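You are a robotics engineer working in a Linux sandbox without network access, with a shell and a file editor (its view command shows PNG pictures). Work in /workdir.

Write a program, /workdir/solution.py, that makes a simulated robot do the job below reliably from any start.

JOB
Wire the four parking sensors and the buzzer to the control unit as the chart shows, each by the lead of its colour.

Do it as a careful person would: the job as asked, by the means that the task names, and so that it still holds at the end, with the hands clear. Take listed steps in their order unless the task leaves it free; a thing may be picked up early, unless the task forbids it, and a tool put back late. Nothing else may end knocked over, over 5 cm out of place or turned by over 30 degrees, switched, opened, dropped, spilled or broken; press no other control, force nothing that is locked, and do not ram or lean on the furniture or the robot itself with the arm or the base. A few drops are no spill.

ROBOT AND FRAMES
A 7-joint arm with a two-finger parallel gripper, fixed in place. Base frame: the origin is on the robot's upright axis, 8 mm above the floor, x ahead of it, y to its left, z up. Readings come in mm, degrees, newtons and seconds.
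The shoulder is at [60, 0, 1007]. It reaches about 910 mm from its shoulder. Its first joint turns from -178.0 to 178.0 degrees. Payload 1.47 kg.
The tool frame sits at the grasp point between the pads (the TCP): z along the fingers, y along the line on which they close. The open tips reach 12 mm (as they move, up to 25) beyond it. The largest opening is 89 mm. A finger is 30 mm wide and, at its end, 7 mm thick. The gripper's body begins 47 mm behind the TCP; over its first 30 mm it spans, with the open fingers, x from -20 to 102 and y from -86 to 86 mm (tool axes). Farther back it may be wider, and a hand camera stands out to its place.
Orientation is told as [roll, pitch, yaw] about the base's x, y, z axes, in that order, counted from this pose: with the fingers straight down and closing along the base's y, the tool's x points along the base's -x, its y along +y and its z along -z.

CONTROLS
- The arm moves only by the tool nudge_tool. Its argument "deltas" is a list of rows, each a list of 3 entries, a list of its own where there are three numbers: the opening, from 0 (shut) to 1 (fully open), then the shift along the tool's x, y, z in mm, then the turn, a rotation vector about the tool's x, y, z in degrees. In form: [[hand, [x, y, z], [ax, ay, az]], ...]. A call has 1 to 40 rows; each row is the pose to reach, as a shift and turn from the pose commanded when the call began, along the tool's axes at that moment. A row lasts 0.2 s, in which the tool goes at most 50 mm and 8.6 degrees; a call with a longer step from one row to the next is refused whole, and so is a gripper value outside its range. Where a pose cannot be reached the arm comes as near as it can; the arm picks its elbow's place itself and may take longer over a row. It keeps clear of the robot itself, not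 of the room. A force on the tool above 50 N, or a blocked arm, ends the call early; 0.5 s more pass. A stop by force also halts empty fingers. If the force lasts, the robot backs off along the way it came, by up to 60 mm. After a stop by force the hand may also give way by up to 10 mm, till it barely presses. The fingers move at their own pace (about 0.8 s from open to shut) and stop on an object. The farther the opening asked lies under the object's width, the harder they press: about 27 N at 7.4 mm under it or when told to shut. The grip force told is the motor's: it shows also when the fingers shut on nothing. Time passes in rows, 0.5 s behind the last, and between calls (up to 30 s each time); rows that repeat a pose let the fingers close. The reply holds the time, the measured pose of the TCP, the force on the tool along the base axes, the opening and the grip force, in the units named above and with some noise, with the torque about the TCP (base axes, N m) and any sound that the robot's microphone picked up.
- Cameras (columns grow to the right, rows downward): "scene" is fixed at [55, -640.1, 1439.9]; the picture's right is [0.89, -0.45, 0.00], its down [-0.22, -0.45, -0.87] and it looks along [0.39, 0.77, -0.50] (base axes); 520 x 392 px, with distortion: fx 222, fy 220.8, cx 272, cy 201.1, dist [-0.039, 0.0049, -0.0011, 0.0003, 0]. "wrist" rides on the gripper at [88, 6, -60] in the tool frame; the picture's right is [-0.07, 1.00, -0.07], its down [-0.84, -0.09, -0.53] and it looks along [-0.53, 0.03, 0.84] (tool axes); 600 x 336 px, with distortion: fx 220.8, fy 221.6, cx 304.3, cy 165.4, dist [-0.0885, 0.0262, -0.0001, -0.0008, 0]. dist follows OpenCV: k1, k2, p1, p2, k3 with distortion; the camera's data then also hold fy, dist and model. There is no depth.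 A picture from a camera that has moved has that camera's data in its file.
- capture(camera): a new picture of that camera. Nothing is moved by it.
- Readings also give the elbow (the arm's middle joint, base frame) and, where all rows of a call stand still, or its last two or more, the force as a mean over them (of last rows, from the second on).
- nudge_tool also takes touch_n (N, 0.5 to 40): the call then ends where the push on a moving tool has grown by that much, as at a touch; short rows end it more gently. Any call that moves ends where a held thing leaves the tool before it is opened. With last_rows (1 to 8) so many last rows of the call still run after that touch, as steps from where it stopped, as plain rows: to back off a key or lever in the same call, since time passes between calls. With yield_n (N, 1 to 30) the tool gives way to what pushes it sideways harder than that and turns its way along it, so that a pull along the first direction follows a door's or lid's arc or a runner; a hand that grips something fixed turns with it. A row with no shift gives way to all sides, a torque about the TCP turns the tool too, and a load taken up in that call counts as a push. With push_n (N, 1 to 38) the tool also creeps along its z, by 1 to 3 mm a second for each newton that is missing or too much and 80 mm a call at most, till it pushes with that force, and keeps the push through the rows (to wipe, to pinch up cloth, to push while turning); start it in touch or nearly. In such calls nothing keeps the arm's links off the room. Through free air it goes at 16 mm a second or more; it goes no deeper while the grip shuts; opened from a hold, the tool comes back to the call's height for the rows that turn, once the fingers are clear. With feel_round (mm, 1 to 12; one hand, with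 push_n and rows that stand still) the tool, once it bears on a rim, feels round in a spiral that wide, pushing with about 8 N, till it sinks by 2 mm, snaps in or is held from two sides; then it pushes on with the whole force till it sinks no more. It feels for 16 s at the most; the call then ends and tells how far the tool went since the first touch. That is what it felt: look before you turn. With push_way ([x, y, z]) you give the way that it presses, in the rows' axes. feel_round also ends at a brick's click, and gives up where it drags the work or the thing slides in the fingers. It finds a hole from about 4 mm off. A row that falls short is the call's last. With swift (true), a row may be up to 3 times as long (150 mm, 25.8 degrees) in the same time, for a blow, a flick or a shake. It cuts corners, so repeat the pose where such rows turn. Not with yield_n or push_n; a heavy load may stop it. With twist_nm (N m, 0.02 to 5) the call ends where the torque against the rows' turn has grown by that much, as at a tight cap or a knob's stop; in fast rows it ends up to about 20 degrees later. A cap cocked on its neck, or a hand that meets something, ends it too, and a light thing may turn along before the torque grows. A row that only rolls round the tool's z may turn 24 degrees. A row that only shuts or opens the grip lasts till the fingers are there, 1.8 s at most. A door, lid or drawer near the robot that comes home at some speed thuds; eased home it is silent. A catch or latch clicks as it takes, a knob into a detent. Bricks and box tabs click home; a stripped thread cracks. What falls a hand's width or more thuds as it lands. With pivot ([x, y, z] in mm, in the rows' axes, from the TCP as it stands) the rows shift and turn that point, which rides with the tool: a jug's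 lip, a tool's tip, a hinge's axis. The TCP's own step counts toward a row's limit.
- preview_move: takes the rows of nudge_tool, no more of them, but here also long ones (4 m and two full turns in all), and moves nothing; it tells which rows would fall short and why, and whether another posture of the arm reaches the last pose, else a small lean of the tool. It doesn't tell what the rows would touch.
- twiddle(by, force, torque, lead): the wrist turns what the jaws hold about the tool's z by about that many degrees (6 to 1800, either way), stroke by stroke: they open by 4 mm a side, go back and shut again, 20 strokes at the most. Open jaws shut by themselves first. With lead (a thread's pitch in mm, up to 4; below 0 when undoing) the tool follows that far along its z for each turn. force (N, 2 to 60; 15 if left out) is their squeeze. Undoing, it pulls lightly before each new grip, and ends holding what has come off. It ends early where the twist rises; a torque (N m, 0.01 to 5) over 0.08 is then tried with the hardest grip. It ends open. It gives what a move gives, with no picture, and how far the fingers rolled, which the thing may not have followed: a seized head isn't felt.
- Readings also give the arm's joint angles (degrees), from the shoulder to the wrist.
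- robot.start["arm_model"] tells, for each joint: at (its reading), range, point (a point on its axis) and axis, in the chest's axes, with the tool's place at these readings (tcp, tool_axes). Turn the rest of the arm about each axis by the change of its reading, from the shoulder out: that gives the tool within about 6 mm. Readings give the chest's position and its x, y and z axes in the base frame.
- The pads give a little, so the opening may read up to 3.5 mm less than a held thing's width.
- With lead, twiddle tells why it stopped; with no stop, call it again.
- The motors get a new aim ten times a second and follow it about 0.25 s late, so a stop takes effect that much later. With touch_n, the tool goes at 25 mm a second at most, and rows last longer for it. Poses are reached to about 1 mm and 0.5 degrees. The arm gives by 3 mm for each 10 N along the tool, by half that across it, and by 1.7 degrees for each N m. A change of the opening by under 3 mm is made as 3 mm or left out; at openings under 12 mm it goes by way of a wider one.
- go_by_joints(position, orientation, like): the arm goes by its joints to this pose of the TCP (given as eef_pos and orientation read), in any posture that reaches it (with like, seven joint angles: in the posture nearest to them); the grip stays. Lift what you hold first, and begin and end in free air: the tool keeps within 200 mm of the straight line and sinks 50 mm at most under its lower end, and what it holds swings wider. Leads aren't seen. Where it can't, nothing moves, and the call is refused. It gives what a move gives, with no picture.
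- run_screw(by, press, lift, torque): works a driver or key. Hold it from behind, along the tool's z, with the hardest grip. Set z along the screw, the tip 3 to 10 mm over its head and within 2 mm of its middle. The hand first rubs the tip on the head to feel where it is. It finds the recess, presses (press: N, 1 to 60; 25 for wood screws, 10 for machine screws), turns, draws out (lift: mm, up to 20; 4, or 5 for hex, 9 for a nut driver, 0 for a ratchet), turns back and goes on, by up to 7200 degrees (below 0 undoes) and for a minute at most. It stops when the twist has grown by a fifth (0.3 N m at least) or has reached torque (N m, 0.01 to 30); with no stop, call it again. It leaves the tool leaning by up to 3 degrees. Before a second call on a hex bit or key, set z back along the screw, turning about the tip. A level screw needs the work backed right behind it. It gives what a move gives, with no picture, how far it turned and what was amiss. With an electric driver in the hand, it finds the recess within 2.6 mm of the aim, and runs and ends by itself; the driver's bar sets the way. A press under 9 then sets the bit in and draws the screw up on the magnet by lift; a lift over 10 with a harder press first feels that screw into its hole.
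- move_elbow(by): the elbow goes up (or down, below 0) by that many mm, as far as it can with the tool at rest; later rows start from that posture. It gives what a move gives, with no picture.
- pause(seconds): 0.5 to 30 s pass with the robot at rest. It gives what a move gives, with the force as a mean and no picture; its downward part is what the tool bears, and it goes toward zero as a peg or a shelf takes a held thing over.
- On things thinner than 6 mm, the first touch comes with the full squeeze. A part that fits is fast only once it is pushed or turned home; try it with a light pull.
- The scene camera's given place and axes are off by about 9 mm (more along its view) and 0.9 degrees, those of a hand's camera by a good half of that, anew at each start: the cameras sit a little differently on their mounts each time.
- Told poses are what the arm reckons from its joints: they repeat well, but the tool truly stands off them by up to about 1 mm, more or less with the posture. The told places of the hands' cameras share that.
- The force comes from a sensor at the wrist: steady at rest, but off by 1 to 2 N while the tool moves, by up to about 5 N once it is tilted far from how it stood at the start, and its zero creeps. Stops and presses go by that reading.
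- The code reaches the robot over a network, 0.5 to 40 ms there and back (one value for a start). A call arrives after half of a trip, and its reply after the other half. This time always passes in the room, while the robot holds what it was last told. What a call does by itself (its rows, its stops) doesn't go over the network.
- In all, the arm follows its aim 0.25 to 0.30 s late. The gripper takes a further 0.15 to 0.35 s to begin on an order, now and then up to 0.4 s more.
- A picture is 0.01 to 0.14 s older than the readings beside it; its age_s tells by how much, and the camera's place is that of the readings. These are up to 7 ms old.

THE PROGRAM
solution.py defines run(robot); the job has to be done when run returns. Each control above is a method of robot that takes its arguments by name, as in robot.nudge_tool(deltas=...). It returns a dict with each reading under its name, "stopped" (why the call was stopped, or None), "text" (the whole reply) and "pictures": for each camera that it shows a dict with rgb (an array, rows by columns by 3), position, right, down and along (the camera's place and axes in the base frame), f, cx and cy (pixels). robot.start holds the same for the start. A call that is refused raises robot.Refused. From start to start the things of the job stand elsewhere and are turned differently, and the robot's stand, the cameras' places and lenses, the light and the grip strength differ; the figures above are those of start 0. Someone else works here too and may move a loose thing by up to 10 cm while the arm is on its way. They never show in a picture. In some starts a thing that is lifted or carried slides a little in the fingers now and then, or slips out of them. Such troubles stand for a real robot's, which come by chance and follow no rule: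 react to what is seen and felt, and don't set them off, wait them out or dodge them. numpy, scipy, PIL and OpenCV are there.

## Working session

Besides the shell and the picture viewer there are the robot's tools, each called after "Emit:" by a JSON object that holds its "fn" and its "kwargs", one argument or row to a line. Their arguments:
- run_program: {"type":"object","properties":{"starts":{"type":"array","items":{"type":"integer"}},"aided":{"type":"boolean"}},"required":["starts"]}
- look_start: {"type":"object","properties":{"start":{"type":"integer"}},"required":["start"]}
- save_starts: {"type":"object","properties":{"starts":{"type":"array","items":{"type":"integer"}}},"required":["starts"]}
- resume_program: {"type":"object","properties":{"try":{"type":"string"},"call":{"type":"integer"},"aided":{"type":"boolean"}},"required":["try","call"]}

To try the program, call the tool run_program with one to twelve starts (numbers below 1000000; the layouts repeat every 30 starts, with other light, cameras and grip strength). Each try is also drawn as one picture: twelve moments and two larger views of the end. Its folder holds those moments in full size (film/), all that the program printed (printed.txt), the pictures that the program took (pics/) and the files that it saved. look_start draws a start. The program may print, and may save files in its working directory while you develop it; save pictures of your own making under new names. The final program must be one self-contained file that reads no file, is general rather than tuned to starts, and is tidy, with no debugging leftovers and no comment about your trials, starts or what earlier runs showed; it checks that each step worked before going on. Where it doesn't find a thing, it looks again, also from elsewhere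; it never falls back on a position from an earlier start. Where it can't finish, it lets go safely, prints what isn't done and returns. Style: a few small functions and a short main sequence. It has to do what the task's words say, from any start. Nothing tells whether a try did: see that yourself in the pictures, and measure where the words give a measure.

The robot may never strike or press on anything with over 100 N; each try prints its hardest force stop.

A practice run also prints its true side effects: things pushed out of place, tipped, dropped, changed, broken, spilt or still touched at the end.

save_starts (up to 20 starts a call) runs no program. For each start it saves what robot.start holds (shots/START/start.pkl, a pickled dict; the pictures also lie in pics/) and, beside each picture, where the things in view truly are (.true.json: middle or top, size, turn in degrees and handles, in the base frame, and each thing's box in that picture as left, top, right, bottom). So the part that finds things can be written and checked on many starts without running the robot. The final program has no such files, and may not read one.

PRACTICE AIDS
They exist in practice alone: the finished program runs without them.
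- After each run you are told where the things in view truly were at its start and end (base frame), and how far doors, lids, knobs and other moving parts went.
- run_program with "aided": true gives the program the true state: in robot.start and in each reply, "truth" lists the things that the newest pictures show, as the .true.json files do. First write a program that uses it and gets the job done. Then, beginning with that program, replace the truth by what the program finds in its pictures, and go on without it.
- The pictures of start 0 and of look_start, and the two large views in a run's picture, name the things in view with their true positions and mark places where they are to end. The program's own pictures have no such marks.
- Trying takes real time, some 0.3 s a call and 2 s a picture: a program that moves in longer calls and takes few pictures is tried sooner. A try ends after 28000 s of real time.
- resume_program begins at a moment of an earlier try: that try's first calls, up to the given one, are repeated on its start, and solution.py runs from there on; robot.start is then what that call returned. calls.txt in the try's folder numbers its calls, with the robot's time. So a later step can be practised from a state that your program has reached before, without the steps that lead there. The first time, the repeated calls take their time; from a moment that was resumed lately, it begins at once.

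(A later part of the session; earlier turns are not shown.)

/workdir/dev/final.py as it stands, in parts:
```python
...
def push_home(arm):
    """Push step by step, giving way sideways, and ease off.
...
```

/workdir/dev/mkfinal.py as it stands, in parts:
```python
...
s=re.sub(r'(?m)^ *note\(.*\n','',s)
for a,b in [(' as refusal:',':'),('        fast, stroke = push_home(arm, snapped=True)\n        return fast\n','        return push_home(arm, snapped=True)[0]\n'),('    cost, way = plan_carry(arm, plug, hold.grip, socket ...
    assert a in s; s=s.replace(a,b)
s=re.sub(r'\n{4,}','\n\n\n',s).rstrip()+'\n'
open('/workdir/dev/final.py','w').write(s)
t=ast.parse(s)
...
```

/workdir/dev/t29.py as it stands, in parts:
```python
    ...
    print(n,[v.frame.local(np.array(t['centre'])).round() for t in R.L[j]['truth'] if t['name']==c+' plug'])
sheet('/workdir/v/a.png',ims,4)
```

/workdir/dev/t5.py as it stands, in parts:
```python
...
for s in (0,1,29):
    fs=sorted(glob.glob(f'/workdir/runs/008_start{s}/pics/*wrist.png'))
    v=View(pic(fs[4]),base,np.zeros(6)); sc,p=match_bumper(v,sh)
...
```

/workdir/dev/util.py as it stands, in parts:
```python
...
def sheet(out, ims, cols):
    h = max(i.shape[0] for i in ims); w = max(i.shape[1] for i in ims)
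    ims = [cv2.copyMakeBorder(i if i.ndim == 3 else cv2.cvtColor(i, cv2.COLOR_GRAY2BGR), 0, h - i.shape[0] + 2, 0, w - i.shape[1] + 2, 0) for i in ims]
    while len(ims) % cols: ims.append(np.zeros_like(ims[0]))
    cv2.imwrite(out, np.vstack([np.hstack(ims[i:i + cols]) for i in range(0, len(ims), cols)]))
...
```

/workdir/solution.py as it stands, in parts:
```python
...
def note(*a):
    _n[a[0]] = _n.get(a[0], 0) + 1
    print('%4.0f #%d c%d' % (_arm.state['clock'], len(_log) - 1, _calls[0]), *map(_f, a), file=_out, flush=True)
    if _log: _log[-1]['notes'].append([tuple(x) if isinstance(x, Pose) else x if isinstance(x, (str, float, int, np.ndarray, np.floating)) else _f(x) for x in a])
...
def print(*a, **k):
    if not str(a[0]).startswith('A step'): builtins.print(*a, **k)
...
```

```bash
cd /workdir; grep -v "push \[-\?0\.[0-9] " runs/028_start144/log.txt | cut -d' ' -f4- | cut -c1-70
```

```text
again sensor 1
push [-2.2 0.3 0.5] [14.9 0.2 0.7]
push [-8.0 -0.8 2.2] [15.2 0.5 0.6]
push [-14.9 -1.4 5.4] [15.4 0.6 0.4]
push [-18.7 -1.3 6.6] [15.5 0.6 0.4]
push [-23.7 -1.7 7.6] [15.7 0.7 0.4]
push [-29.3 -2.3 9.6] [15.9 0.7 0.1]
again sensor 2
push [-3.2 0.4 0.5] [10.6 0.3 -0.3]
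push [-7.5 0.8 0.1] [10.9 0.2 -0.3]
push [-12.5 1.1 0.8] [11.1 -0.1 -0.8]
push [-17.7 0.3 1.1] [11.4 0.1 -0.8]
push [-16.9 0.7 0.4] [14.7 0.1 0.3]
push [-23.2 0.5 1.9] [15.0 0.2 0.4]
push [-29.3 0.4 4.5] [15.2 0.3 0.6]
again A
push [-2.3 0.5 0.4] [13.7 0.2 0.3]
push [-7.2 0.5 1.4] [14.0 0.4 0.3]
push [-13.6 1.3 4.4] [14.4 0.5 0.3]
push [-19.1 1.7 5.9] [14.6 0.6 0.4]
push [-26.6 2.7 8.8] [14.7 0.4 0.2]
push [-30.7 2.6 10.0] [14.9 0.4 0.2]
again B
push [-2.7 0.3 0.6] [14.1 -0.4 -0.4]
push [-8.1 0.9 2.0] [14.4 -0.3 -1.5]
push [-12.5 0.2 1.1] [14.7 -0.2 -1.2]
push [-17.9 0.2 2.3] [15.0 -0.3 -0.7]
push [-23.4 -1.1 2.6] [15.3 -0.0 0.2]
push [-28.3 -1.6 4.0] [15.4 -0.1 0.5]
again C
push [-3.2 1.2 0.9] [14.5 0.6 0.2]
push [-7.5 2.1 1.5] [14.9 0.4 0.4]
push [-13.6 2.8 4.5] [14.9 0.1 0.0]
push [-19.8 2.1 5.6] [15.1 0.0 0.1]
push [-25.6 2.8 6.6] [15.3 -0.0 0.2]
push [-31.5 3.5 9.2] [15.6 0.0 0.3]
again D
push [-3.6 0.7 1.0] [14.2 0.2 -0.3]
push [-8.7 0.9 2.2] [14.6 0.2 -0.2]
push [-14.7 0.2 3.7] [14.8 0.1 -0.1]
push [-20.0 0.7 5.0] [15.0 -0.2 0.0]
push [-24.1 0.4 5.1] [15.2 -0.3 0.1]
push [-31.4 0.9 7.1] [15.4 -0.4 0.2]
again E
push [-1.1 0.0 -0.1] [11.6 -0.1 0.5]
push [-5.6 0.5 0.5] [12.0 -0.2 -0.6]
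push [-11.7 0.7 0.7] [12.4 -0.1 -0.6]
push [-12.7 0.4 1.0] [14.4 -0.0 0.5]
push [-20.2 1.3 4.1] [14.6 -0.1 0.6]
push [-25.2 1.5 6.4] [14.9 0.1 0.6]
push [-30.8 2.1 8.0] [15.0 -0.0 0.7]
again buzzer
push [-2.5 0.6 0.4] [10.9 -0.3 -0.3]
push [-7.6 0.6 1.0] [11.3 -0.7 -1.2]
push [-11.2 1.1 0.8] [11.4 -0.6 -1.2]
push [-14.7 0.6 0.4] [12.1 -0.6 -0.5]
push [-16.0 0.4 0.8] [15.0 -0.0 1.2]
push [-22.2 2.1 3.1] [15.2 0.0 0.7]
push [-26.7 2.6 4.9] [15.4 0.0 0.8]
push [-34.3 3.9 8.0] [15.6 -0.0 0.9]
again sensor 3
push [-1.8 0.8 0.0] [14.2 -0.2 -0.3]
push [-7.9 1.8 2.1] [14.5 -0.5 -0.3]
push [-13.0 2.3 3.0] [14.8 -0.8 -0.1]
push [-17.1 3.0 3.3] [14.9 -0.8 0.0]
push [-21.9 2.9 4.1] [15.3 -1.0 0.2]
push [-27.7 3.9 6.3] [15.6 -0.9 0.2]
again sensor 4
push [-2.5 0.7 0.3] [11.4 -0.4 0.0]
push [-7.8 2.2 1.4] [11.5 -1.2 -0.4]
push [-10.7 1.7 1.5] [11.7 -0.8 -0.2]
push [-11.2 1.4 1.5] [14.7 -0.1 1.2]
push [-18.4 4.7 5.1] [14.8 -0.4 1.4]
push [-24.0 6.1 6.6] [15.1 -0.5 1.5]
push [-28.9 7.9 9.3] [15.2 -0.7 1.2]
seated 
```

```bash
cd /workdir/dev; python3 - <<'E'
s=open('mkfinal.py').read()
a="""('        fast, stroke = push_home(arm, snapped=True)\\n        return fast\\n','        return push_home(arm, snapped=True)[0]\\n'),"""
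assert a in s
open('mkfinal.py','w').write(s.replace(a,''))
E
python3 mkfinal.py; cp final.py ../solution.py; cp final.py final_v2.py; grep -c "note(" ../solution.py
cat > chk.py <<'E'
import re,sys,glob,numpy as np
print(glob.glob('/workdir/runs/024_start130/*'))
E
python3 chk.py
```

```text
big plan_lay_down 23
unused def run
unused def __init__
unused def __init__
1180 lines
0
['/workdir/runs/024_start130/film', '/workdir/runs/024_start130/calls.txt', '/workdir/runs/024_start130/solution.py', '/workdir/runs/024_start130/printed.txt', '/workdir/runs/024_start130/pics', '/workdir/runs/024_start130/film.png']
```

Emit:
{"fn": "run_program", "kwargs": {
  "starts": [210,213,215,217,220,222,223,226,229,231,234,238]
}}

```text
start 210: the program ran to its end; ended at 1043 s after 669 calls; force stops 3, the hardest at 68 N; side effects: none; picture: runs/029_start210/film.png
truly, at the start (base frame, mm): red lead middle [485.0, 432.0, 734.0]; red plug middle [530.0, 276.0, 739.0], turned 125.0 degrees; red plug middle [566.0, 298.0, 739.0], turned 156.0 degrees; yellow lead middle [606.0, 330.0, 734.0]; yellow plug middle [540.0, 181.0, 739.0], turned 67.0 degrees; yellow plug middle [582.0, 182.0, 739.0], turned 131.0 degrees; green lead middle [584.0, -155.0, 734.0]; green plug middle [547.0, 18.0, 739.0], turned -90.0 degrees; green plug middle [595.0, -31.0, 739.0], turned -135.0 degrees; blue lead middle [465.0, -96.0, 734.0]; blue plug middle [435.0, 34.0, 739.0], turned -39.0 degrees; blue plug middle [479.0, 76.0, 739.0], turned -60.0 degrees; white lead middle [533.0, 273.0, 737.0]; white plug middle [427.0, 160.0, 739.0], turned -149.0 degrees; white plug middle [458.0, 132.0, 739.0], turned 52.0 degrees
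truly, at the end (base frame, mm): red lead middle [546.0, 307.0, 748.0]; red plug middle [663.0, 205.0, 777.0], turned -141.0 degrees; red plug middle [691.0, 446.0, 777.0], turned -96.0 degrees; yellow lead middle [599.0, 295.0, 750.0]; yellow plug middle [656.0, 141.0, 777.0], turned -171.0 degrees; yellow plug middle [677.0, 327.0, 777.0], turned 105.0 degrees; green lead middle [534.0, 74.0, 752.0]; green plug middle [667.0, 237.0, 776.0], turned -43.0 degrees; green plug middle [631.0, -70.0, 776.0], turned 76.0 degrees; blue lead middle [510.0, -19.0, 748.0]; blue plug middle [619.0, -190.0, 777.0], turned 84.0 degrees; blue plug middle [653.0, 110.0, 777.0], turned -138.0 degrees; white lead middle [559.0, 195.0, 753.0]; white plug middle [643.0, 20.0, 777.0], turned 85.0 degrees; white plug middle [660.0, 173.0, 777.0], turned 121.0 degrees
A step did not work: the force on the tool passed its limit at 63 N (the readings are from after the stop); the commanded pose is now the measured one
A step did not work: the force on the tool passed its limit at 68 N (the readings are from after the stop); the commanded pose is now the measured one
A step did not work: the force on the tool passed its limit at 55 N (the readings are from after the stop); the commanded pose is now the measured one

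start 213: the program ran to its end; ended at 1145 s after 718 calls; force stops 0; side effects: none; picture: runs/029_start213/film.png
truly, at the start (base frame, mm): red lead middle [584.0, 60.0, 736.0]; red plug middle [528.0, -112.0, 739.0], turned 92.0 degrees; red plug middle [581.0, -68.0, 741.0], turned -122.0 degrees; yellow lead middle [619.0, 106.0, 735.0]; yellow plug middle [611.0, -46.0, 739.0], turned -91.0 degrees; yellow plug middle [682.0, -49.0, 739.0], turned 134.0 degrees; green lead middle [644.0, -329.0, 735.0]; green plug middle [627.0, -171.0, 739.0], turned -102.0 degrees; green plug middle [669.0, -170.0, 739.0], turned -164.0 degrees; blue lead middle [570.0, -289.0, 736.0]; blue plug middle [483.0, -137.0, 739.0], turned 34.0 degrees; blue plug middle [531.0, -158.0, 739.0], turned 30.0 degrees; white lead middle [457.0, -9.0, 734.0]; white plug middle [400.0, -179.0, 739.0], turned 62.0 degrees; white plug middle [454.0, -145.0, 739.0], turned -77.0 degrees
truly, at the end (base frame, mm): red lead middle [565.0, 90.0, 747.0]; red plug middle [697.0, -39.0, 776.0], turned 85.0 degrees; red plug middle [722.0, 203.0, 776.0], turned -161.0 degrees; yellow lead middle [571.0, 10.0, 750.0]; yellow plug middle [710.0, 83.0, 777.0], turned -95.0 degrees; yellow plug middle [690.0, -102.0, 776.0], turned 86.0 degrees; green lead middle [613.0, -205.0, 755.0]; green plug middle [668.0, -314.0, 777.0], turned 80.0 degrees; green plug middle [700.0, -7.0, 776.0], turned 82.0 degrees; blue lead middle [596.0, -285.0, 748.0]; blue plug middle [687.0, -134.0, 777.0], turned 84.0 degrees; blue plug middle [655.0, -433.0, 777.0], turned -97.0 degrees; white lead middle [537.0, -137.0, 747.0]; white plug middle [694.0, -70.0, 777.0], turned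 83.0 degrees; white plug middle [677.0, -225.0, 777.0], turned -93.0 degrees

start 215: the program ran to its end; ended at 1899 s after 1185 calls; force stops 1, the hardest at 50 N; side effects: none; picture: runs/029_start215/film.png
truly, at the start (base frame, mm): red lead middle [410.0, 619.0, 747.0]; red plug middle [398.0, 472.0, 751.0], turned -114.0 degrees; red plug middle [428.0, 460.0, 751.0], turned 112.0 degrees; yellow lead middle [512.0, 488.0, 746.0]; yellow plug middle [550.0, 319.0, 751.0], turned -157.0 degrees; yellow plug middle [549.0, 358.0, 751.0], turned -8.0 degrees; green lead middle [573.0, 123.0, 746.0]; green plug middle [498.0, 251.0, 751.0], turned -98.0 degrees; green plug middle [551.0, 283.0, 751.0], turned 47.0 degrees; blue lead middle [362.0, 189.0, 746.0]; blue plug middle [310.0, 364.0, 751.0], turned 143.0 degrees; blue plug middle [412.0, 321.0, 751.0], turned -121.0 degrees; white lead middle [359.0, 502.0, 746.0]; white plug middle [365.0, 365.0, 751.0], turned -96.0 degrees; white plug middle [456.0, 363.0, 751.0], turned 22.0 degrees
truly, at the end (base frame, mm): red lead middle [432.0, 528.0, 759.0]; red plug middle [554.0, 654.0, 788.0], turned -89.0 degrees; red plug middle [565.0, 412.0, 788.0], turned 160.0 degrees; yellow lead middle [424.0, 416.0, 758.0]; yellow plug middle [568.0, 347.0, 788.0], turned -157.0 degrees; yellow plug middle [560.0, 534.0, 788.0], turned -92.0 degrees; green lead middle [455.0, 277.0, 762.0]; green plug middle [577.0, 135.0, 788.0], turned 90.0 degrees; green plug middle [564.0, 443.0, 788.0], turned -79.0 degrees; blue lead middle [471.0, 182.0, 766.0]; blue plug middle [569.0, 316.0, 788.0], turned -114.0 degrees; blue plug middle [583.0, 15.0, 788.0], turned 93.0 degrees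; white lead middle [469.0, 345.0, 765.0]; white plug middle [573.0, 225.0, 788.0], turned 119.0 degrees; white plug middle [567.0, 379.0, 788.0], turned -87.0 degrees
A step did not work: the plug does not lie as it seemed
A step did not work: stopped in row 7: the force on the tool changed by as much as was asked; the commanded pose now lies on the row's line, as far along as the tool got
A step did not work: stopped in row 3: the force on the tool changed by as much as was asked; the commanded pose now lies on the row's line, as far along as the tool got
A step did not work: stopped in row 4: the force on the tool changed by as much as was asked; the commanded pose now lies on the row's line, as far along as the tool got
A step did not work: the fingers did not get it
Not done: no last press on the plug in sensor 1

start 217: the program ran to its end; ended at 946 s after 612 calls; force stops 0; side effects: none; picture: runs/029_start217/film.png
truly, at the start (base frame, mm): red lead middle [348.0, 482.0, 739.0]; red plug middle [338.0, 330.0, 744.0], turned -138.0 degrees; red plug middle [389.0, 323.0, 744.0], turned -65.0 degrees; yellow lead middle [441.0, 440.0, 756.0]; yellow plug middle [452.0, 285.0, 744.0], turned 150.0 degrees; yellow plug middle [492.0, 297.0, 744.0], turned 97.0 degrees; green lead middle [691.0, 95.0, 739.0]; green plug middle [545.0, 142.0, 744.0], turned -45.0 degrees; green plug middle [551.0, 185.0, 744.0], turned 147.0 degrees; blue lead middle [467.0, 6.0, 739.0]; blue plug middle [402.0, 154.0, 744.0], turned -178.0 degrees; blue plug middle [443.0, 161.0, 744.0], turned -39.0 degrees; white lead middle [240.0, 337.0, 739.0]; white plug middle [307.0, 213.0, 744.0], turned -103.0 degrees; white plug middle [347.0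, 204.0, 744.0], turned 160.0 degrees
truly, at the end (base frame, mm): red lead middle [324.0, 422.0, 769.0]; red plug middle [502.0, 371.0, 781.0], turned -46.0 degrees; red plug middle [350.0, 560.0, 782.0], turned 20.0 degrees; yellow lead middle [379.0, 332.0, 760.0]; yellow plug middle [543.0, 321.0, 781.0], turned -51.0 degrees; yellow plug middle [426.0, 467.0, 781.0], turned 130.0 degrees; green lead middle [492.0, 203.0, 754.0]; green plug middle [676.0, 155.0, 781.0], turned 36.0 degrees; green plug middle [483.0, 396.0, 781.0], turned 129.0 degrees; blue lead middle [554.0, 93.0, 752.0]; blue plug middle [563.0, 296.0, 781.0], turned 129.0 degrees; blue plug middle [751.0, 62.0, 781.0], turned -25.0 degrees; white lead middle [452.0, 203.0, 755.0]; white plug middle [523.0, 346.0, 781.0], turned 129.0 degrees; white plug middle [620.0, 225.0, 782.0], turned -26.0 degrees

start 220: the program ran to its end; ended at 1850 s after 1136 calls; force stops 0; side effects: none; picture: runs/029_start220/film.png
truly, at the start (base frame, mm): red lead middle [554.0, -7.0, 748.0]; red plug middle [516.0, -136.0, 751.0], turned -67.0 degrees; red plug middle [556.0, -180.0, 751.0], turned -95.0 degrees; yellow lead middle [606.0, 37.0, 747.0]; yellow plug middle [569.0, -118.0, 751.0], turned -96.0 degrees; yellow plug middle [610.0, -124.0, 751.0], turned 85.0 degrees; green lead middle [568.0, -382.0, 746.0]; green plug middle [551.0, -226.0, 751.0], turned 50.0 degrees; green plug middle [608.0, -226.0, 751.0], turned -161.0 degrees; blue lead middle [499.0, -440.0, 747.0]; blue plug middle [398.0, -321.0, 751.0], turned -25.0 degrees; blue plug middle [513.0, -267.0, 751.0], turned -55.0 degrees; white lead middle [461.0, -70.0, 746.0]; white plug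 middle [354.0, -194.0, 751.0], turned -95.0 degrees; white plug middle [409.0, -207.0, 751.0], turned -48.0 degrees
truly, at the end (base frame, mm): red lead middle [524.0, 2.0, 764.0]; red plug middle [642.0, -140.0, 788.0], turned 91.0 degrees; red plug middle [651.0, 102.0, 788.0], turned 86.0 degrees; yellow lead middle [527.0, -62.0, 762.0]; yellow plug middle [647.0, -17.0, 788.0], turned 93.0 degrees; yellow plug middle [640.0, -204.0, 788.0], turned -90.0 degrees; green lead middle [551.0, -256.0, 765.0]; green plug middle [631.0, -416.0, 788.0], turned -7.0 degrees; green plug middle [643.0, -108.0, 788.0], turned -91.0 degrees; blue lead middle [498.0, -384.0, 759.0]; blue plug middle [638.0, -236.0, 788.0], turned 17.0 degrees; blue plug middle [627.0, -536.0, 788.0], turned -92.0 degrees; white lead middle [572.0, -222.0, 762.0]; white plug middle [641.0, -172.0, 788.0], turned 89.0 degrees; white plug middle [635.0, -326.0, 788.0], turned -73.0 degrees
A step did not work: stopped in row 2: the held thing left the tool; the commanded pose is now the measured one
A step did not work: stopped in row 1: the held thing left the tool; the commanded pose is now the measured one
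A step did not work: stopped in row 11: the held thing left the tool; the commanded pose is now the measured one
A step did not work: stopped in row 3: the force on the tool changed by as much as was asked; the commanded pose now lies on the row's line, as far along as the tool got
A step did not work: something is in the hand's way
A step did not work: stopped in row 2: the force on the tool changed by as much as was asked; the commanded pose now lies on the row's line, as far along as the tool got
A step did not work: stopped in row 4: the force on the tool changed by as much as was asked; the commanded pose now lies on the row's line, as far along as the tool got
A step did not work: stopped in row 5: the force on the tool changed by as much as was asked; the commanded pose now lies on the row's line, as far along as the tool got
A step did not work: stopped in row 6: the force on the tool changed by as much as was asked; the commanded pose now lies on the row's line, as far along as the tool got

start 222: the program ran to its end; ended at 1458 s after 903 calls; force stops 0; side effects: none; picture: runs/029_start222/film.png
truly, at the start (base frame, mm): red lead middle [686.0, 74.0, 743.0]; red plug middle [569.0, 4.0, 748.0], turned 125.0 degrees; red plug middle [544.0, -26.0, 748.0], turned -62.0 degrees; yellow lead middle [602.0, -121.0, 766.0]; yellow plug middle [638.0, -105.0, 749.0], turned 125.0 degrees; yellow plug middle [627.0, -149.0, 748.0], turned -45.0 degrees; green lead middle [291.0, -390.0, 743.0]; green plug middle [393.0, -259.0, 748.0], turned -136.0 degrees; green plug middle [435.0, -329.0, 748.0], turned 179.0 degrees; blue lead middle [305.0, -173.0, 743.0]; blue plug middle [472.0, -70.0, 748.0], turned 73.0 degrees;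 blue plug middle [434.0, -200.0, 748.0], turned 147.0 degrees; white lead middle [517.0, 53.0, 743.0]; white plug middle [371.0, -11.0, 748.0], turned -164.0 degrees; white plug middle [387.0, -32.0, 748.0], turned -103.0 degrees
truly, at the end (base frame, mm): red lead middle [558.0, -74.0, 758.0]; red plug middle [759.0, -36.0, 785.0], turned 107.0 degrees; red plug middle [582.0, -202.0, 786.0], turned 95.0 degrees; yellow lead middle [568.0, -146.0, 764.0]; yellow plug middle [672.0, -118.0, 786.0], turned -138.0 degrees; yellow plug middle [536.0, -246.0, 786.0], turned -137.0 degrees; green lead middle [407.0, -209.0, 759.0]; green plug middle [380.0, -391.0, 786.0], turned 48.0 degrees; green plug middle [606.0, -180.0, 786.0], turned -166.0 degrees; blue lead middle [355.0, -271.0, 765.0]; blue plug middle [512.0, -268.0, 786.0], turned -136.0 degrees; blue plug middle [293.0, -473.0, 786.0], turned 88.0 degrees; white lead middle [469.0, -155.0, 757.0]; white plug middle [559.0, -224.0, 785.0], turned 107.0 degrees; white plug middle [446.0, -329.0, 786.0], turned 46.0 degrees
A step did not work: stopped in row 17: the force on the tool changed by as much as was asked; the commanded pose now lies on the row's line, as far along as the tool got
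A step did not work: stopped in row 11: the force on the tool changed by as much as was asked; the commanded pose now lies on the row's line, as far along as the tool got
A step did not work: stopped in row 1: the force on the tool changed by as much as was asked; the commanded pose now lies on the row's line, as far along as the tool got
A step did not work: stopped in row 1: the held thing left the tool; the commanded pose is now the measured one

start 223: the program ran to its end; ended at 1171 s after 735 calls; force stops 0; side effects: none; picture: runs/029_start223/film.png
truly, at the start (base frame, mm): red lead middle [525.0, -389.0, 745.0]; red plug middle [378.0, -319.0, 749.0], turned 167.0 degrees; red plug middle [372.0, -360.0, 749.0], turned 168.0 degrees; yellow lead middle [443.0, -368.0, 744.0]; yellow plug middle [297.0, -431.0, 748.0], turned -78.0 degrees; yellow plug middle [318.0, -467.0, 748.0], turned -154.0 degrees; green lead middle [-33.0, -460.0, 744.0]; green plug middle [134.0, -451.0, 748.0], turned -157.0 degrees; green plug middle [104.0, -485.0, 748.0], turned -119.0 degrees; blue lead middle [24.0, -271.0, 744.0]; blue plug middle [214.0, -275.0, 748.0], turned 18.0 degrees; blue plug middle [126.0, -342.0, 748.0], turned -155.0 degrees; white lead middle [414.0, -244.0, 744.0]; white plug middle [271.0, -319.0, 748.0], turned 71.0 degrees; white plug middle [298.0, -351.0, 748.0], turned 36.0 degrees
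truly, at the end (base frame, mm): red lead middle [444.0, -347.0, 759.0]; red plug middle [332.0, -496.0, 786.0], turned -127.0 degrees; red plug middle [575.0, -482.0, 786.0], turned -178.0 degrees; yellow lead middle [361.0, -362.0, 755.0]; yellow plug middle [455.0, -489.0, 786.0], turned 18.0 degrees; yellow plug middle [268.0, -499.0, 786.0], turned 2.0 degrees; green lead middle [206.0, -391.0, 767.0]; green plug middle [364.0, -494.0, 786.0], turned 177.0 degrees; green plug middle [56.0, -511.0, 786.0], turned 3.0 degrees; blue lead middle [74.0, -373.0, 756.0]; blue plug middle [237.0, -501.0, 785.0], turned -6.0 degrees; blue plug middle [-64.0, -517.0, 786.0], turned 13.0 degrees; white lead middle [214.0, -359.0, 758.0]; white plug middle [300.0, -497.0, 786.0], turned -177.0 degrees; white plug middle [146.0, -506.0, 786.0], turned 1.0 degrees
A step did not work: the fingers did not get it

start 226: the program ran to its end; ended at 1097 s after 694 calls; force stops 0; side effects: none; picture: runs/029_start226/film.png
truly, at the start (base frame, mm): red lead middle [433.0, 130.0, 742.0]; red plug middle [500.0, -5.0, 746.0], turned 9.0 degrees; red plug middle [448.0, -30.0, 746.0], turned -44.0 degrees; yellow lead middle [560.0, 50.0, 743.0]; yellow plug middle [534.0, -76.0, 746.0], turned 80.0 degrees; yellow plug middle [561.0, -109.0, 747.0], turned -90.0 degrees; green lead middle [608.0, -426.0, 741.0]; green plug middle [535.0, -316.0, 746.0], turned -87.0 degrees; green plug middle [593.0, -246.0, 746.0], turned 131.0 degrees; blue lead middle [481.0, -399.0, 741.0]; blue plug middle [404.0, -257.0, 746.0], turned -64.0 degrees; blue plug middle [475.0, -238.0, 746.0], turned -21.0 degrees; white lead middle [395.0, 46.0, 742.0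]; white plug middle [390.0, -114.0, 746.0], turned 119.0 degrees; white plug middle [432.0, -108.0, 746.0], turned -51.0 degrees
truly, at the end (base frame, mm): red lead middle [499.0, 13.0, 758.0]; red plug middle [616.0, 153.0, 783.0], turned 97.0 degrees; red plug middle [615.0, -89.0, 784.0], turned 88.0 degrees; yellow lead middle [480.0, -59.0, 754.0]; yellow plug middle [615.0, 33.0, 784.0], turned 90.0 degrees; yellow plug middle [614.0, -153.0, 783.0], turned 89.0 degrees; green lead middle [502.0, -211.0, 756.0]; green plug middle [613.0, -366.0, 783.0], turned 57.0 degrees; green plug middle [615.0, -57.0, 783.0], turned 83.0 degrees; blue lead middle [479.0, -341.0, 754.0]; blue plug middle [614.0, -185.0, 783.0], turned -25.0 degrees; blue plug middle [613.0, -486.0, 783.0], turned -90.0 degrees; white lead middle [498.0, -142.0, 768.0]; white plug middle [614.0, -276.0, 783.0], turned -101.0 degrees; white plug middle [615.0, -121.0, 783.0], turned 90.0 degrees

start 229: the program ran to its end; ended at 1147 s after 712 calls; force stops 0; side effects: none; picture: runs/029_start229/film.png
truly, at the start (base frame, mm): red lead middle [535.0, 488.0, 747.0]; red plug middle [461.0, 368.0, 751.0], turned 163.0 degrees; red plug middle [496.0, 317.0, 751.0], turned 115.0 degrees; yellow lead middle [563.0, 364.0, 748.0]; yellow plug middle [575.0, 193.0, 751.0], turned 25.0 degrees; yellow plug middle [590.0, 225.0, 751.0], turned -23.0 degrees; green lead middle [608.0, -9.0, 747.0]; green plug middle [570.0, 131.0, 751.0], turned -38.0 degrees; green plug middle [604.0, 162.0, 751.0], turned 52.0 degrees; blue lead middle [474.0, 41.0, 748.0]; blue plug middle [458.0, 212.0, 752.0], turned -113.0 degrees; blue plug middle [503.0, 123.0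, 751.0], turned 93.0 degrees; white lead middle [399.0, 497.0, 747.0]; white plug middle [372.0, 370.0, 751.0], turned -132.0 degrees; white plug middle [416.0, 320.0, 751.0], turned -133.0 degrees
truly, at the end (base frame, mm): red lead middle [503.0, 400.0, 762.0]; red plug middle [622.0, 523.0, 789.0], turned -89.0 degrees; red plug middle [637.0, 281.0, 789.0], turned 177.0 degrees; yellow lead middle [502.0, 311.0, 759.0]; yellow plug middle [630.0, 404.0, 789.0], turned 148.0 degrees; yellow plug middle [641.0, 217.0, 788.0], turned 172.0 degrees; green lead middle [599.0, 137.0, 770.0]; green plug middle [654.0, 5.0, 789.0], turned 93.0 degrees; green plug middle [635.0, 313.0, 789.0], turned -31.0 degrees; blue lead middle [540.0, 35.0, 765.0]; blue plug middle [643.0, 185.0, 789.0], turned -91.0 degrees; blue plug middle [661.0, -115.0, 789.0], turned 91.0 degrees; white lead middle [503.0, 174.0, 761.0]; white plug middle [639.0, 249.0, 789.0], turned -167.0 degrees; white plug middle [649.0, 95.0, 789.0], turned 92.0 degrees

start 231: the program ran to its end; ended at 1292 s after 789 calls; force stops 0; side effects: none; picture: runs/029_start231/film.png
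truly, at the start (base frame, mm): red lead middle [607.0, -13.0, 753.0]; red plug middle [453.0, -76.0, 756.0], turned 11.0 degrees; red plug middle [566.0, -186.0, 757.0], turned -106.0 degrees; yellow lead middle [567.0, -136.0, 751.0]; yellow plug middle [435.0, -227.0, 756.0], turned 24.0 degrees; yellow plug middle [475.0, -239.0, 756.0], turned 136.0 degrees; green lead middle [229.0, -347.0, 752.0]; green plug middle [382.0, -305.0, 756.0], turned 101.0 degrees; green plug middle [389.0, -346.0, 756.0], turned 92.0 degrees; blue lead middle [241.0, -281.0, 752.0]; blue plug middle [356.0, -174.0, 756.0], turned -67.0 degrees; blue plug middle [381.0, -204.0, 756.0], turned -61.0 degrees; white lead middle [611.0, 100.0, 751.0]; white plug middle [464.0, 10.0, 756.0], turned 21.0 degrees; white plug middle [546.0, -35.0, 756.0], turned -123.0 degrees
truly, at the end (base frame, mm): red lead middle [550.0, -54.0, 766.0]; red plug middle [552.0, -244.0, 794.0], turned 140.0 degrees; red plug middle [736.0, -85.0, 793.0], turned 112.0 degrees; yellow lead middle [598.0, -146.0, 765.0]; yellow plug middle [504.0, -285.0, 794.0], turned 123.0 degrees; yellow plug middle [645.0, -163.0, 794.0], turned 18.0 degrees; green lead middle [392.0, -272.0, 772.0]; green plug middle [342.0, -424.0, 794.0], turned 38.0 degrees; green plug middle [576.0, -223.0, 794.0], turned -146.0 degrees; blue lead middle [325.0, -293.0, 770.0]; blue plug middle [479.0, -306.0, 794.0], turned 39.0 degrees; blue plug middle [251.0, -502.0, 794.0], turned -52.0 degrees; white lead middle [416.0, -304.0, 790.0]; white plug middle [411.0, -365.0, 794.0], turned -141.0 degrees; white plug middle [528.0, -264.0, 793.0], turned 137.0 degrees

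start 234: the program ran to its end; ended at 2814 s after 1960 calls; force stops 1, the hardest at 68 N; side effects: none; picture: runs/029_start234/film.png
truly, at the start (base frame, mm): red lead middle [408.0, 307.0, 753.0]; red plug middle [476.0, 166.0, 756.0], turned -142.0 degrees; red plug middle [550.0, 214.0, 756.0], turned -155.0 degrees; yellow lead middle [340.0, 441.0, 751.0]; yellow plug middle [450.0, 302.0, 756.0], turned 134.0 degrees; yellow plug middle [466.0, 403.0, 756.0], turned -18.0 degrees; green lead middle [727.0, 45.0, 751.0]; green plug middle [618.0, 116.0, 756.0], turned -10.0 degrees; green plug middle [614.0, 169.0, 756.0], turned 24.0 degrees; blue lead middle [508.0, -85.0, 750.0]; blue plug middle [481.0, 75.0, 756.0], turned -17.0 degrees; blue plug middle [539.0, 66.0, 756.0], turned -13.0 degrees; white lead middle [179.0, 328.0, 751.0]; white plug middle [332.0, 198.0, 756.0], turned -159.0 degrees; white plug middle [278.0, 309.0, 756.0], turned -47.0 degrees
truly, at the end (base frame, mm): red lead middle [374.0, 364.0, 788.0]; red plug middle [359.0, 524.0, 793.0], turned 140.0 degrees; red plug middle [507.0, 333.0, 788.0], turned 140.0 degrees; yellow lead middle [383.0, 263.0, 761.0]; yellow plug middle [551.0, 286.0, 792.0], turned 137.0 degrees; yellow plug middle [434.0, 431.0, 793.0], turned 133.0 degrees; green lead middle [540.0, 135.0, 777.0]; green plug middle [685.0, 120.0, 793.0], turned 99.0 degrees; green plug middle [491.0, 359.0, 794.0], turned 136.0 degrees; blue lead middle [561.0, 59.0, 763.0]; blue plug middle [572.0, 261.0, 793.0], turned 118.0 degrees; blue plug middle [761.0, 27.0, 793.0], turned 47.0 degrees; white lead middle [516.0, 157.0, 774.0]; white plug middle [629.0, 190.0, 793.0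], turned -46.0 degrees; white plug middle [532.0, 310.0, 794.0], turned 130.0 degrees
the tool changed by as much as was asked; the commanded pose now lies on the row's line, as far along as the tool got
A step did not work: there is no room to take the lead
A step did not work: there is no room to take the lead
A step did not work: there is no room to take the lead
A step did not work: there is no room to take the lead
A step did not work: there is no room to take the lead
A step did not work: the fingers did not get it
A step did not work: the fingers did not get it
A step did not work: something is in the hand's way
A step did not work: the fingers did not get it
A step did not work: stopped in row 8: the force on the tool changed by as much as was asked; the commanded pose now lies on the row's line, as far along as the tool got
A step did not work: the fingers did not get it
A step did not work: stopped in row 3: the force on the tool changed by as much as was asked; the commanded pose now lies on the row's line, as far along as the tool got
A step did not work: something is in the hand's way
A step did not work: stopped in row 3: the force on the tool changed by as much as was asked; the commanded pose now lies on the row's line, as far along as the tool got
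A step did not work: there is no room to take the lead
A step did not work: there is no room to take the lead
A step did not work: there is no room to take the lead
A step did not work: there is no room to take the lead
A step did not work: there is no room to take the lead
A step did not work: there is no room to take the lead
A step did not work: there is no room to take the lead
A step did not work: there is no room to take the lead
A step did not work: there is no room to take the lead
A step did not work: there is no room to take the lead
A step did not work: there is no room to take the lead
A step did not work: there is no room to take the lead
A step did not work: there is no room to take the lead
A step did not work: there is no room to take the lead
A step did not work: there is no room to take the lead
A step did not work: there is no room to take the lead
A step did not work: there is no room to take the lead
A step did not work: there is no room to take the lead
A step did not work: there is no room to take the lead
A step did not work: there is no room to take the lead
A step did not work: there is no room to take the lead
A step did not work: there is no room to take the lead
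A step did not work: there is no room to take the lead
Not done: no lead is plugged into A

start 238: the program ran to its end; ended at 1071 s after 680 calls; force stops 0; side effects: none; picture: runs/029_start238/film.png
truly, at the start (base frame, mm): red lead middle [691.0, 7.0, 755.0]; red plug middle [560.0, -36.0, 757.0], turned -149.0 degrees; red plug middle [542.0, -77.0, 756.0], turned -79.0 degrees; yellow lead middle [674.0, 4.0, 753.0]; yellow plug middle [577.0, -151.0, 756.0], turned -113.0 degrees; yellow plug middle [694.0, -140.0, 756.0], turned 175.0 degrees; green lead middle [349.0, -246.0, 752.0]; green plug middle [458.0, -130.0, 756.0], turned -51.0 degrees; green plug middle [487.0, -163.0, 756.0], turned 95.0 degrees; blue lead middle [363.0, -263.0, 753.0]; blue plug middle [514.0, -216.0, 756.0], turned -168.0 degrees; blue plug middle [524.0, -254.0, 756.0], turned -76.0 degrees; white lead middle [555.0, 64.0, 751.0]; white plug middle [477.0, -16.0, 756.0], turned -161.0 degrees; white plug middle [443.0, -76.0, 756.0], turned 103.0 degrees
truly, at the end (base frame, mm): red lead middle [659.0, -29.0, 770.0]; red plug middle [806.0, -30.0, 794.0], turned 42.0 degrees; red plug middle [630.0, -198.0, 793.0], turned -58.0 degrees; yellow lead middle [606.0, -75.0, 765.0]; yellow plug middle [584.0, -242.0, 793.0], turned 128.0 degrees; yellow plug middle [718.0, -113.0, 794.0], turned -151.0 degrees; green lead middle [465.0, -206.0, 769.0]; green plug middle [653.0, -176.0, 794.0], turned -152.0 degrees; green plug middle [430.0, -389.0, 793.0], turned 39.0 degrees; blue lead middle [391.0, -272.0, 767.0]; blue plug middle [343.0, -472.0, 793.0], turned 30.0 degrees; blue plug middle [560.0, -264.0, 794.0], turned -139.0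 degrees; white lead middle [452.0, -166.0, 769.0]; white plug middle [607.0, -220.0, 794.0], turned 67.0 degrees; white plug middle [495.0, -327.0, 794.0], turned 50.0 degrees
```

```bash
cd /workdir/runs; for s in 210 215 234; do echo == $s; grep -v "s nudge_tool$\|s go_by_joints$\|s pause$\|s capture$" 029_start$s/calls.txt | cut -c1-120 | grep -v "changed by" | head -20; done; cut -c1-110 029_start234/printed.txt | uniq -c | head -40; cat 029_start210/pics/$(ls 029_start210/pics | grep json | tail -1)
```

```text
== 210
== 215
== 234
      1 A step did not work: the force on the tool passed its limit at 68 N (the readings are from after the stop); th
      1 A step did not work: the fingers did not get it
      1 Not done: no last press on the plug in B
      1 A step did not work: stopped in row 3: the force on the tool changed by as much as was asked; the commanded po
      1 A step did not work: the fingers did not get it
      1 A step did not work: stopped in row 3: the force on the tool changed by as much as was asked; the commanded po
      1 A step did not work: something is in the hand's way
      1 A step did not work: stopped in row 3: the force on the tool changed by as much as was asked; the commanded po
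      5 A step did not work: there is no room to take the lead
      2 A step did not work: the fingers did not get it
      1 A step did not work: something is in the hand's way
      1 A step did not work: the fingers did not get it
      1 A step did not work: stopped in row 8: the force on the tool changed by as much as was asked; the commanded po
      1 A step did not work: the fingers did not get it
      1 A step did not work: stopped in row 3: the force on the tool changed by as much as was asked; the commanded po
      1 A step did not work: something is in the hand's way
      1 A step did not work: stopped in row 3: the force on the tool changed by as much as was asked; the commanded po
     23 A step did not work: there is no room to take the lead
      1 Not done: no lead is plugged into A
{"position": [532.4, 244.2, 1176.5], "right": [-0.0733, -0.9967, 0.035], "down": [-0.997, 0.0742, 0.0223], "along": [-0.0249, -0.0333, -0.9991], "f": 244.0, "cx": 308.3, "cy": 160.9, "fy": 244.5, "dist": [-0.0914, 0.0152, 0.0001, 0.0001, 0], "model": "radial", "age_s": 0.037}
```

View /workdir/runs/029_start234/film.png

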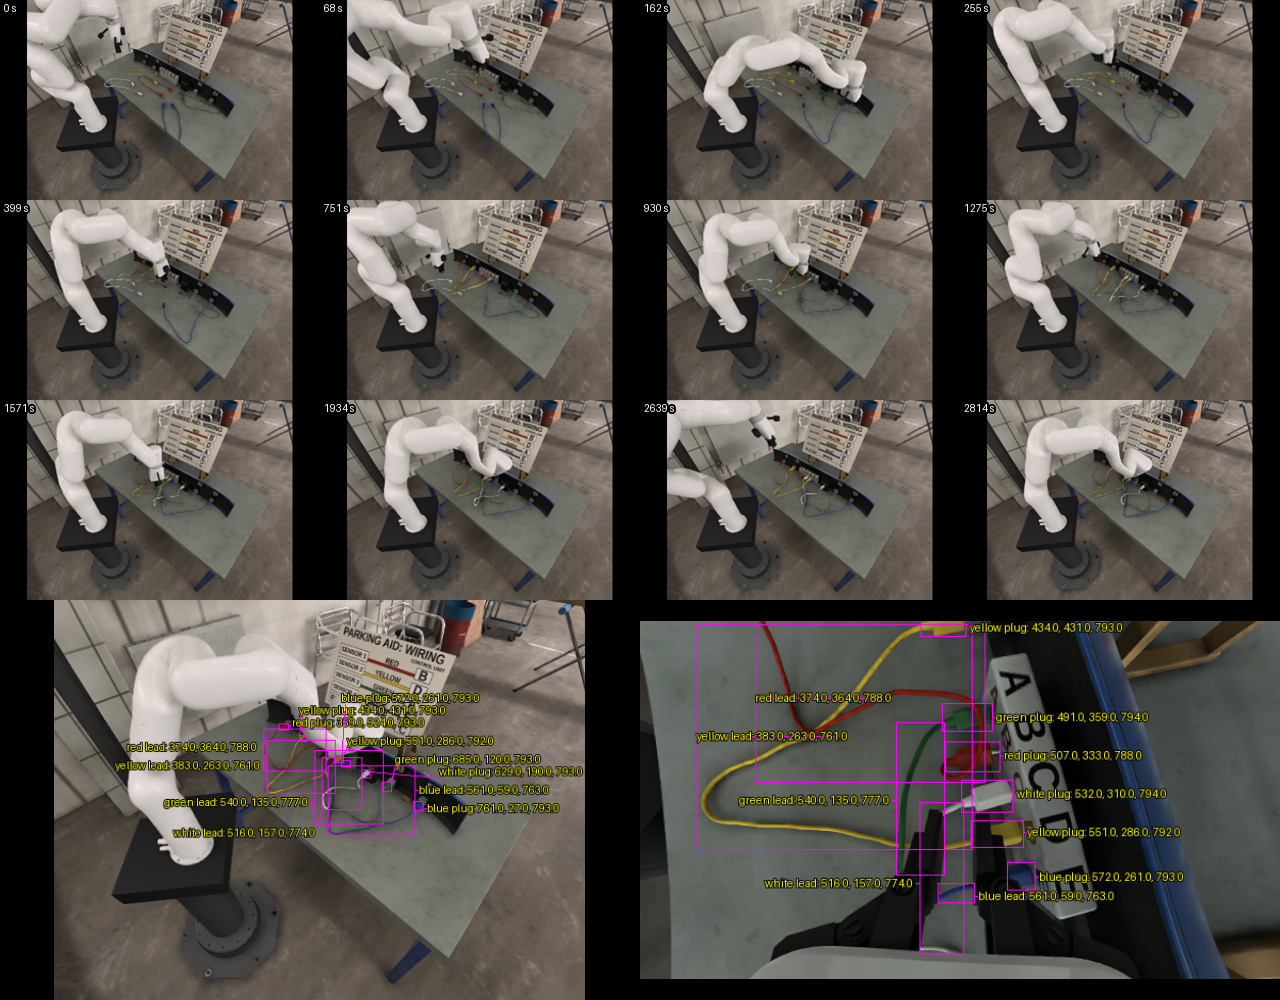

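```bash
cd /workdir/dev; cat > seq.py <<'E'
import sys,re,glob,json,itertools
d=glob.glob('/workdir/runs/'+sys.argv[1])[0]
calls=[l.split() for l in open(d+'/calls.txt')]
pics=sorted(glob.glob(d+'/pics/*wrist.json'),key=lambda f:int(f.split('/')[-1].split('_')[0]))
ncap=sum(c[3]=='capture' for c in calls); pics=pics[len(pics)-ncap:]
lo,hi=map(int,sys.argv[2:4]); out=[];k=0
for key,g in itertools.groupby(calls,key=lambda c:c[3][0]):
    g=list(g)
    if key=='c': s='[%s:#%d]'%(g[0][0],k); k+=1
    elif key=='p': continue
    else: s=key+(str(len(g)) if len(g)>1 else '')
    if lo<=int(g[0][0])<=hi: out.append(s)
print(''.join(out))
E
python3 seq.py 029_start210 0 700; echo; python3 seq.py 029_start234 0 800; cat ../parts/50_plugs.py | sed -n '/^def look_down/,/^def [a-k]/p' | head -60; grep -n "def seated" -A14 ../parts/*.py | cut -d- -f3-
```

```text
ng[4:#0]g[7:#1]g[10:#2]g[13:#3]g[16:#4]g[19:#5]g[22:#6]n2gn[28:#7]g[31:#8]g[34:#9]g[37:#10]g[40:#11]g[43:#12]g[46:#13]gn[50:#14]n20g[73:#15]g[76:#16]g[79:#17]g[82:#18]g[85:#19]gn[89:#20]n19g[111:#21]g[114:#22]g[117:#23]g[120:#24]g[123:#25]gn[127:#26]n19g[149:#27]g[152:#28]g[155:#29]g[158:#30]g[161:#31]ngn13g[179:#32]g[182:#33]g[185:#34]g[188:#35]g[191:#36]gn[195:#37]n18g[216:#38]g[219:#39]g[222:#40]g[225:#41]g[228:#42]gn[232:#43]n19g[254:#44]g[257:#45]g[260:#46]g[263:#47]g[266:#48]gn[270:#49]n21g[294:#50]g[297:#51]g[300:#52]g[303:#53]g[306:#54]gn[310:#55]n20g[333:#56]g[336:#57]g[339:#58]g[342:#59]g[345:#60]gn12g4[364:#61]g[367:#62]g[370:#63]g[373:#64]g[376:#65]gn[380:#66]n19g[402:#67]g[405:#68]g[408:#69]g[411:#70]g[414:#71]gn[418:#72]n21g[442:#73]g[445:#74]g[448:#75]g[451:#76]g[454:#77]gn[458:#78]n19gn20gn19gn17gn17gn17gn16gn17gn17gn17gn19g[666:#79]g[669:#80]

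ng[4:#0]g[7:#1]g[10:#2]g[13:#3]g[16:#4]g[19:#5]g[22:#6]n2gn[28:#7]g[31:#8]gn[35:#9]ng[39:#10]g[42:#11]gn[46:#12]ng[50:#13]gn[54:#14]n2gn11g[71:#15]g[74:#16]g[77:#17]g[80:#18]g[83:#19]gn[87:#20]n19g[109:#21]g[112:#22]g[115:#23]g[118:#24]g[121:#25]gn[125:#26]n21g[149:#27]g[152:#28]g[155:#29]g[158:#30]gn[162:#31]ngn[167:#32]n20g[190:#33]g[193:#34]g[196:#35]g[199:#36]gn[203:#37]ngn[208:#38]n20g[231:#39]g[234:#40]g[237:#41]g[240:#42]gn[244:#43]ngn[249:#44]n19g[271:#45]g[274:#46]g[277:#47]g[280:#48]gn[284:#49]ngn[289:#50]n85g[377:#51]g[380:#52]g[383:#53]g[386:#54]gn[390:#55]ngn[395:#56]n18g[416:#57]g[419:#58]g[422:#59]g[425:#60]gn[429:#61]ngn[434:#62]n18g2[456:#63]g[459:#64]g[462:#65]g[465:#66]gn[469:#67]ngn11g[485:#68]g[488:#69]g[491:#70]g[494:#71]gn[498:#72]ngn11g[514:#73]g[517:#74]g[520:#75]g[523:#76]g[526:#77]gn[530:#78]n81g[614:#79]g[617:#80]g[620:#81]g[623:#82]gn[627:#83]ngn[632:#84]n18g[653:#85]g[656:#86]g[659:#87]g[662:#88]gn[666:#89]ngn11g[682:#90]g[685:#91]g[688:#92]g[691:#93]g[694:#94]gn13g[711:#95]g[714:#96]g[717:#97]g[720:#98]gn[724:#99]ngn[729:#100]n20g[752:#101]g[755:#102]g[758:#103]g[761:#104]g[764:#105]gn[768:#106]n22gn20
def look_down(arm, aim=-150):
    """Two pictures of the table's whole width, each time from slightly other places."""
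    x, jitter = np.clip(arm.shoulder[0] + 420, -150, -25), arm.dice.uniform(-1, 1, 3) * [15, 30, 15]
    return [arm.look_at(jitter + [aim, y, 0], jitter + [x, y, 440], 180, leeway=5)
            for y in sorted((70, -145), key=lambda y: abs(y - arm.pose.p[1]))]


def look_closely(arm, spot):
    """Three pictures of a spot on the table from round about."""
    above = np.array([min(spot[0], -70), spot[1], 215])
    return [arm.look_at(spot, above + [x, y, 0], leeway=np.inf) for x, y in ((25, 75), (-85, 0), (25, -75))]


def loose_ends(views, colour, count):
    """The spots on the table under the lead's thickest loose parts, or else where it hangs over the edge."""
    space = TABLE[::2, ::2, None] + np.outer([12, 30, 48, 66], Z)
    x, _, z = np.moveaxis(space, -1, 0)
    thickness = cv2.GaussianBlur(presence(views, colour, space, behind_leads=True), (0, 0), 3) - z / 600
    thickness[(thickness > 0.1) & (thickness < 0.35) & (abs(x - TABLE_EDGE - 5) < 4)] = 0.35
    if colour == "white":
        thickness[x > -8 - 0.4 * z] = 0
    spots = []
    while len(spots) < count and thickness.max() > 0.1:
        note("end", colour, thickness.max(), space.reshape(-1, 3)[thickness.argmax()])
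        spots.append(space.reshape(-1, 3)[thickness.argmax()] * [1, 1, 0])
        thickness[np.linalg.norm(TABLE[::2, ::2] - spots[-1], axis=-1) < 16] = 0
    return spots


def seated(views, colour, socket):
    """How surely the views show a plug of this colour at the socket. Its top may shine, so its side counts too."""
    points = socket_place(socket) + grid(range(-26, -5, 2), range(-4, 5, 2), [-3, 6])
    seen = [view.sample(view.masks[colour], points).max(axis=-1) for view in views]
    return np.nan_to_num(np.fmin.reduce(seen)).mean()


def plug_pattern(yaw):
    """Weights for the maps at the heights of the body's top and of the boot; a plug adds up to 1."""
    x, y, _ = np.moveaxis(grid(range(-30, 31), range(-30, 31), 0) @ turn("z", yaw), -1, 0)
    beyond = np.maximum(abs(x) - BODY, abs(y) - HALF_PLUG)
    body, boot = beyond < -0.5, (abs(x + BODY + 7) < 7) & (abs(y) < 2.2)
    rim = (abs(beyond - 2.5) < 1.7) & ((x > 0) | (abs(y) > 5))
    return 0.7 * body / body.sum() - 0.45 * rim / rim.sum(), 0.3 * boot / boot.sum()


def find_plug(views, colour, spot):
../parts/50_plugs.py:32:def seated(views, colour, socket):
    """How surely the views show a plug of this colour at the socket. Its top may shine, so its side counts too."""
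    points = socket_place(socket) + grid(range(-26, -5, 2), range(-4, 5, 2), [-3, 6])
    seen = [view.sample(view.masks[colour], points).max(axis=-1) for view in views]
    return np.nan_to_num(np.fmin.reduce(seen)).mean()


def plug_pattern(yaw):
    """Weights for the maps at the heights of the body's top and of the boot; a plug adds up to 1."""
    x, y, _ = np.moveaxis(grid(range(-30, 31), range(-30, 31), 0) @ turn("z", yaw), -1, 0)
    beyond = np.maximum(abs(x) - BODY, abs(y) - HALF_PLUG)
    body, boot = beyond < -0.5, (abs(x + BODY + 7) < 7) & (abs(y) < 2.2)
    rim = (abs(beyond - 2.5) < 1.7) & ((x > 0) | (abs(y) > 5))
    return 0.7 * body / body.sum() - 0.45 * rim / rim.sum(), 0.3 * boot / boot.sum()
```

```bash
cd /workdir/dev; cat > shp.py <<'E'
import sys,glob; from util import *
d=glob.glob('/workdir/runs/'+sys.argv[1])[0]; sc=float(sys.argv[3])
ncap=sum(l.split()[3]=='capture' for l in open(d+'/calls.txt'))
pics=sorted(glob.glob(d+'/pics/*wrist.png'),key=lambda f:int(f.split('/')[-1].split('_')[0])); pics=pics[len(pics)-ncap:]
ims=[]
for k in map(int,sys.argv[4:]):
    im=cv2.resize(u8(cv2.imread(pics[k]).astype(float),.8),None,fx=sc,fy=sc,interpolation=cv2.INTER_AREA if sc<1 else cv2.INTER_CUBIC); cv2.putText(im,str(k),(4,14),0,.5,(0,255,255)); ims.append(im)
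sheet('/workdir/v/a.png',ims,int(sys.argv[2]))
E
python3 shp.py 029_start210 2 0.9 56 57 59 60 61 62; cat h_probe.py | head -20
cat > ../solution.py <<'E'
import cv2, numpy as np
def run(robot):
    s = robot.start
    print({k: s[k] for k in ('clock', 'eef_pos', 'orientation', 'wrist_force', 'opening', 'joint angles', 'stopped') if k in s})
    a, b = (robot.capture(camera=c)['pictures'][c]['rgb'][..., ::-1] for c in ('scene', 'wrist'))
    cv2.imwrite('both.png', np.hstack([a, cv2.resize(b, (700, 392))]))
E
```

```text
def run(robot):
    arm = Arm(robot); arm.grip(RESTING); spot_bumper(arm); measure_bumper(arm)
    ov = look_down(arm, -30)
    for colour, op, h in (('green', 46, 11.5), ('yellow', 46, 9.5)):
        spot = thick_spot(ov, colour, [])[1]
        plug = max(find_plugs(look_closely(arm, spot), colour, spot), key=lambda p: p.p[0])
        hand = Pose(plug.p, plug.yaw - np.sign(plug.yaw) * 90, 14).placing([6, 0, -TIP], plug.p + (h - 7.5) * Z)
        note('plug', plug, hand, intrusion(hand, op))
        arm.travel(hand.moved(50 * Z)); arm.grip(op); arm.settle(hand.moved(15 * Z))
        arm.move(hand, step=3, touch_n=3); note('down', arm.pose, arm.force, arm.state['stopped']); arm.look()
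        arm.grip(0); note('shut', arm.pose, arm.force, arm.state['opening']); arm.look()
        note('true', [arm.frame.local(np.array(t['centre'])) for t in robot.truth if t['name'] == colour + ' plug'])
        arm.shift(25 * Z); arm.shift(-25 * X); note('up', arm.pose, arm.state['opening']); arm.look()
        arm.shift(-24 * Z, touch_n=3); arm.grip(op); arm.shift(70 * Z)
    look_down(arm, -30)
```

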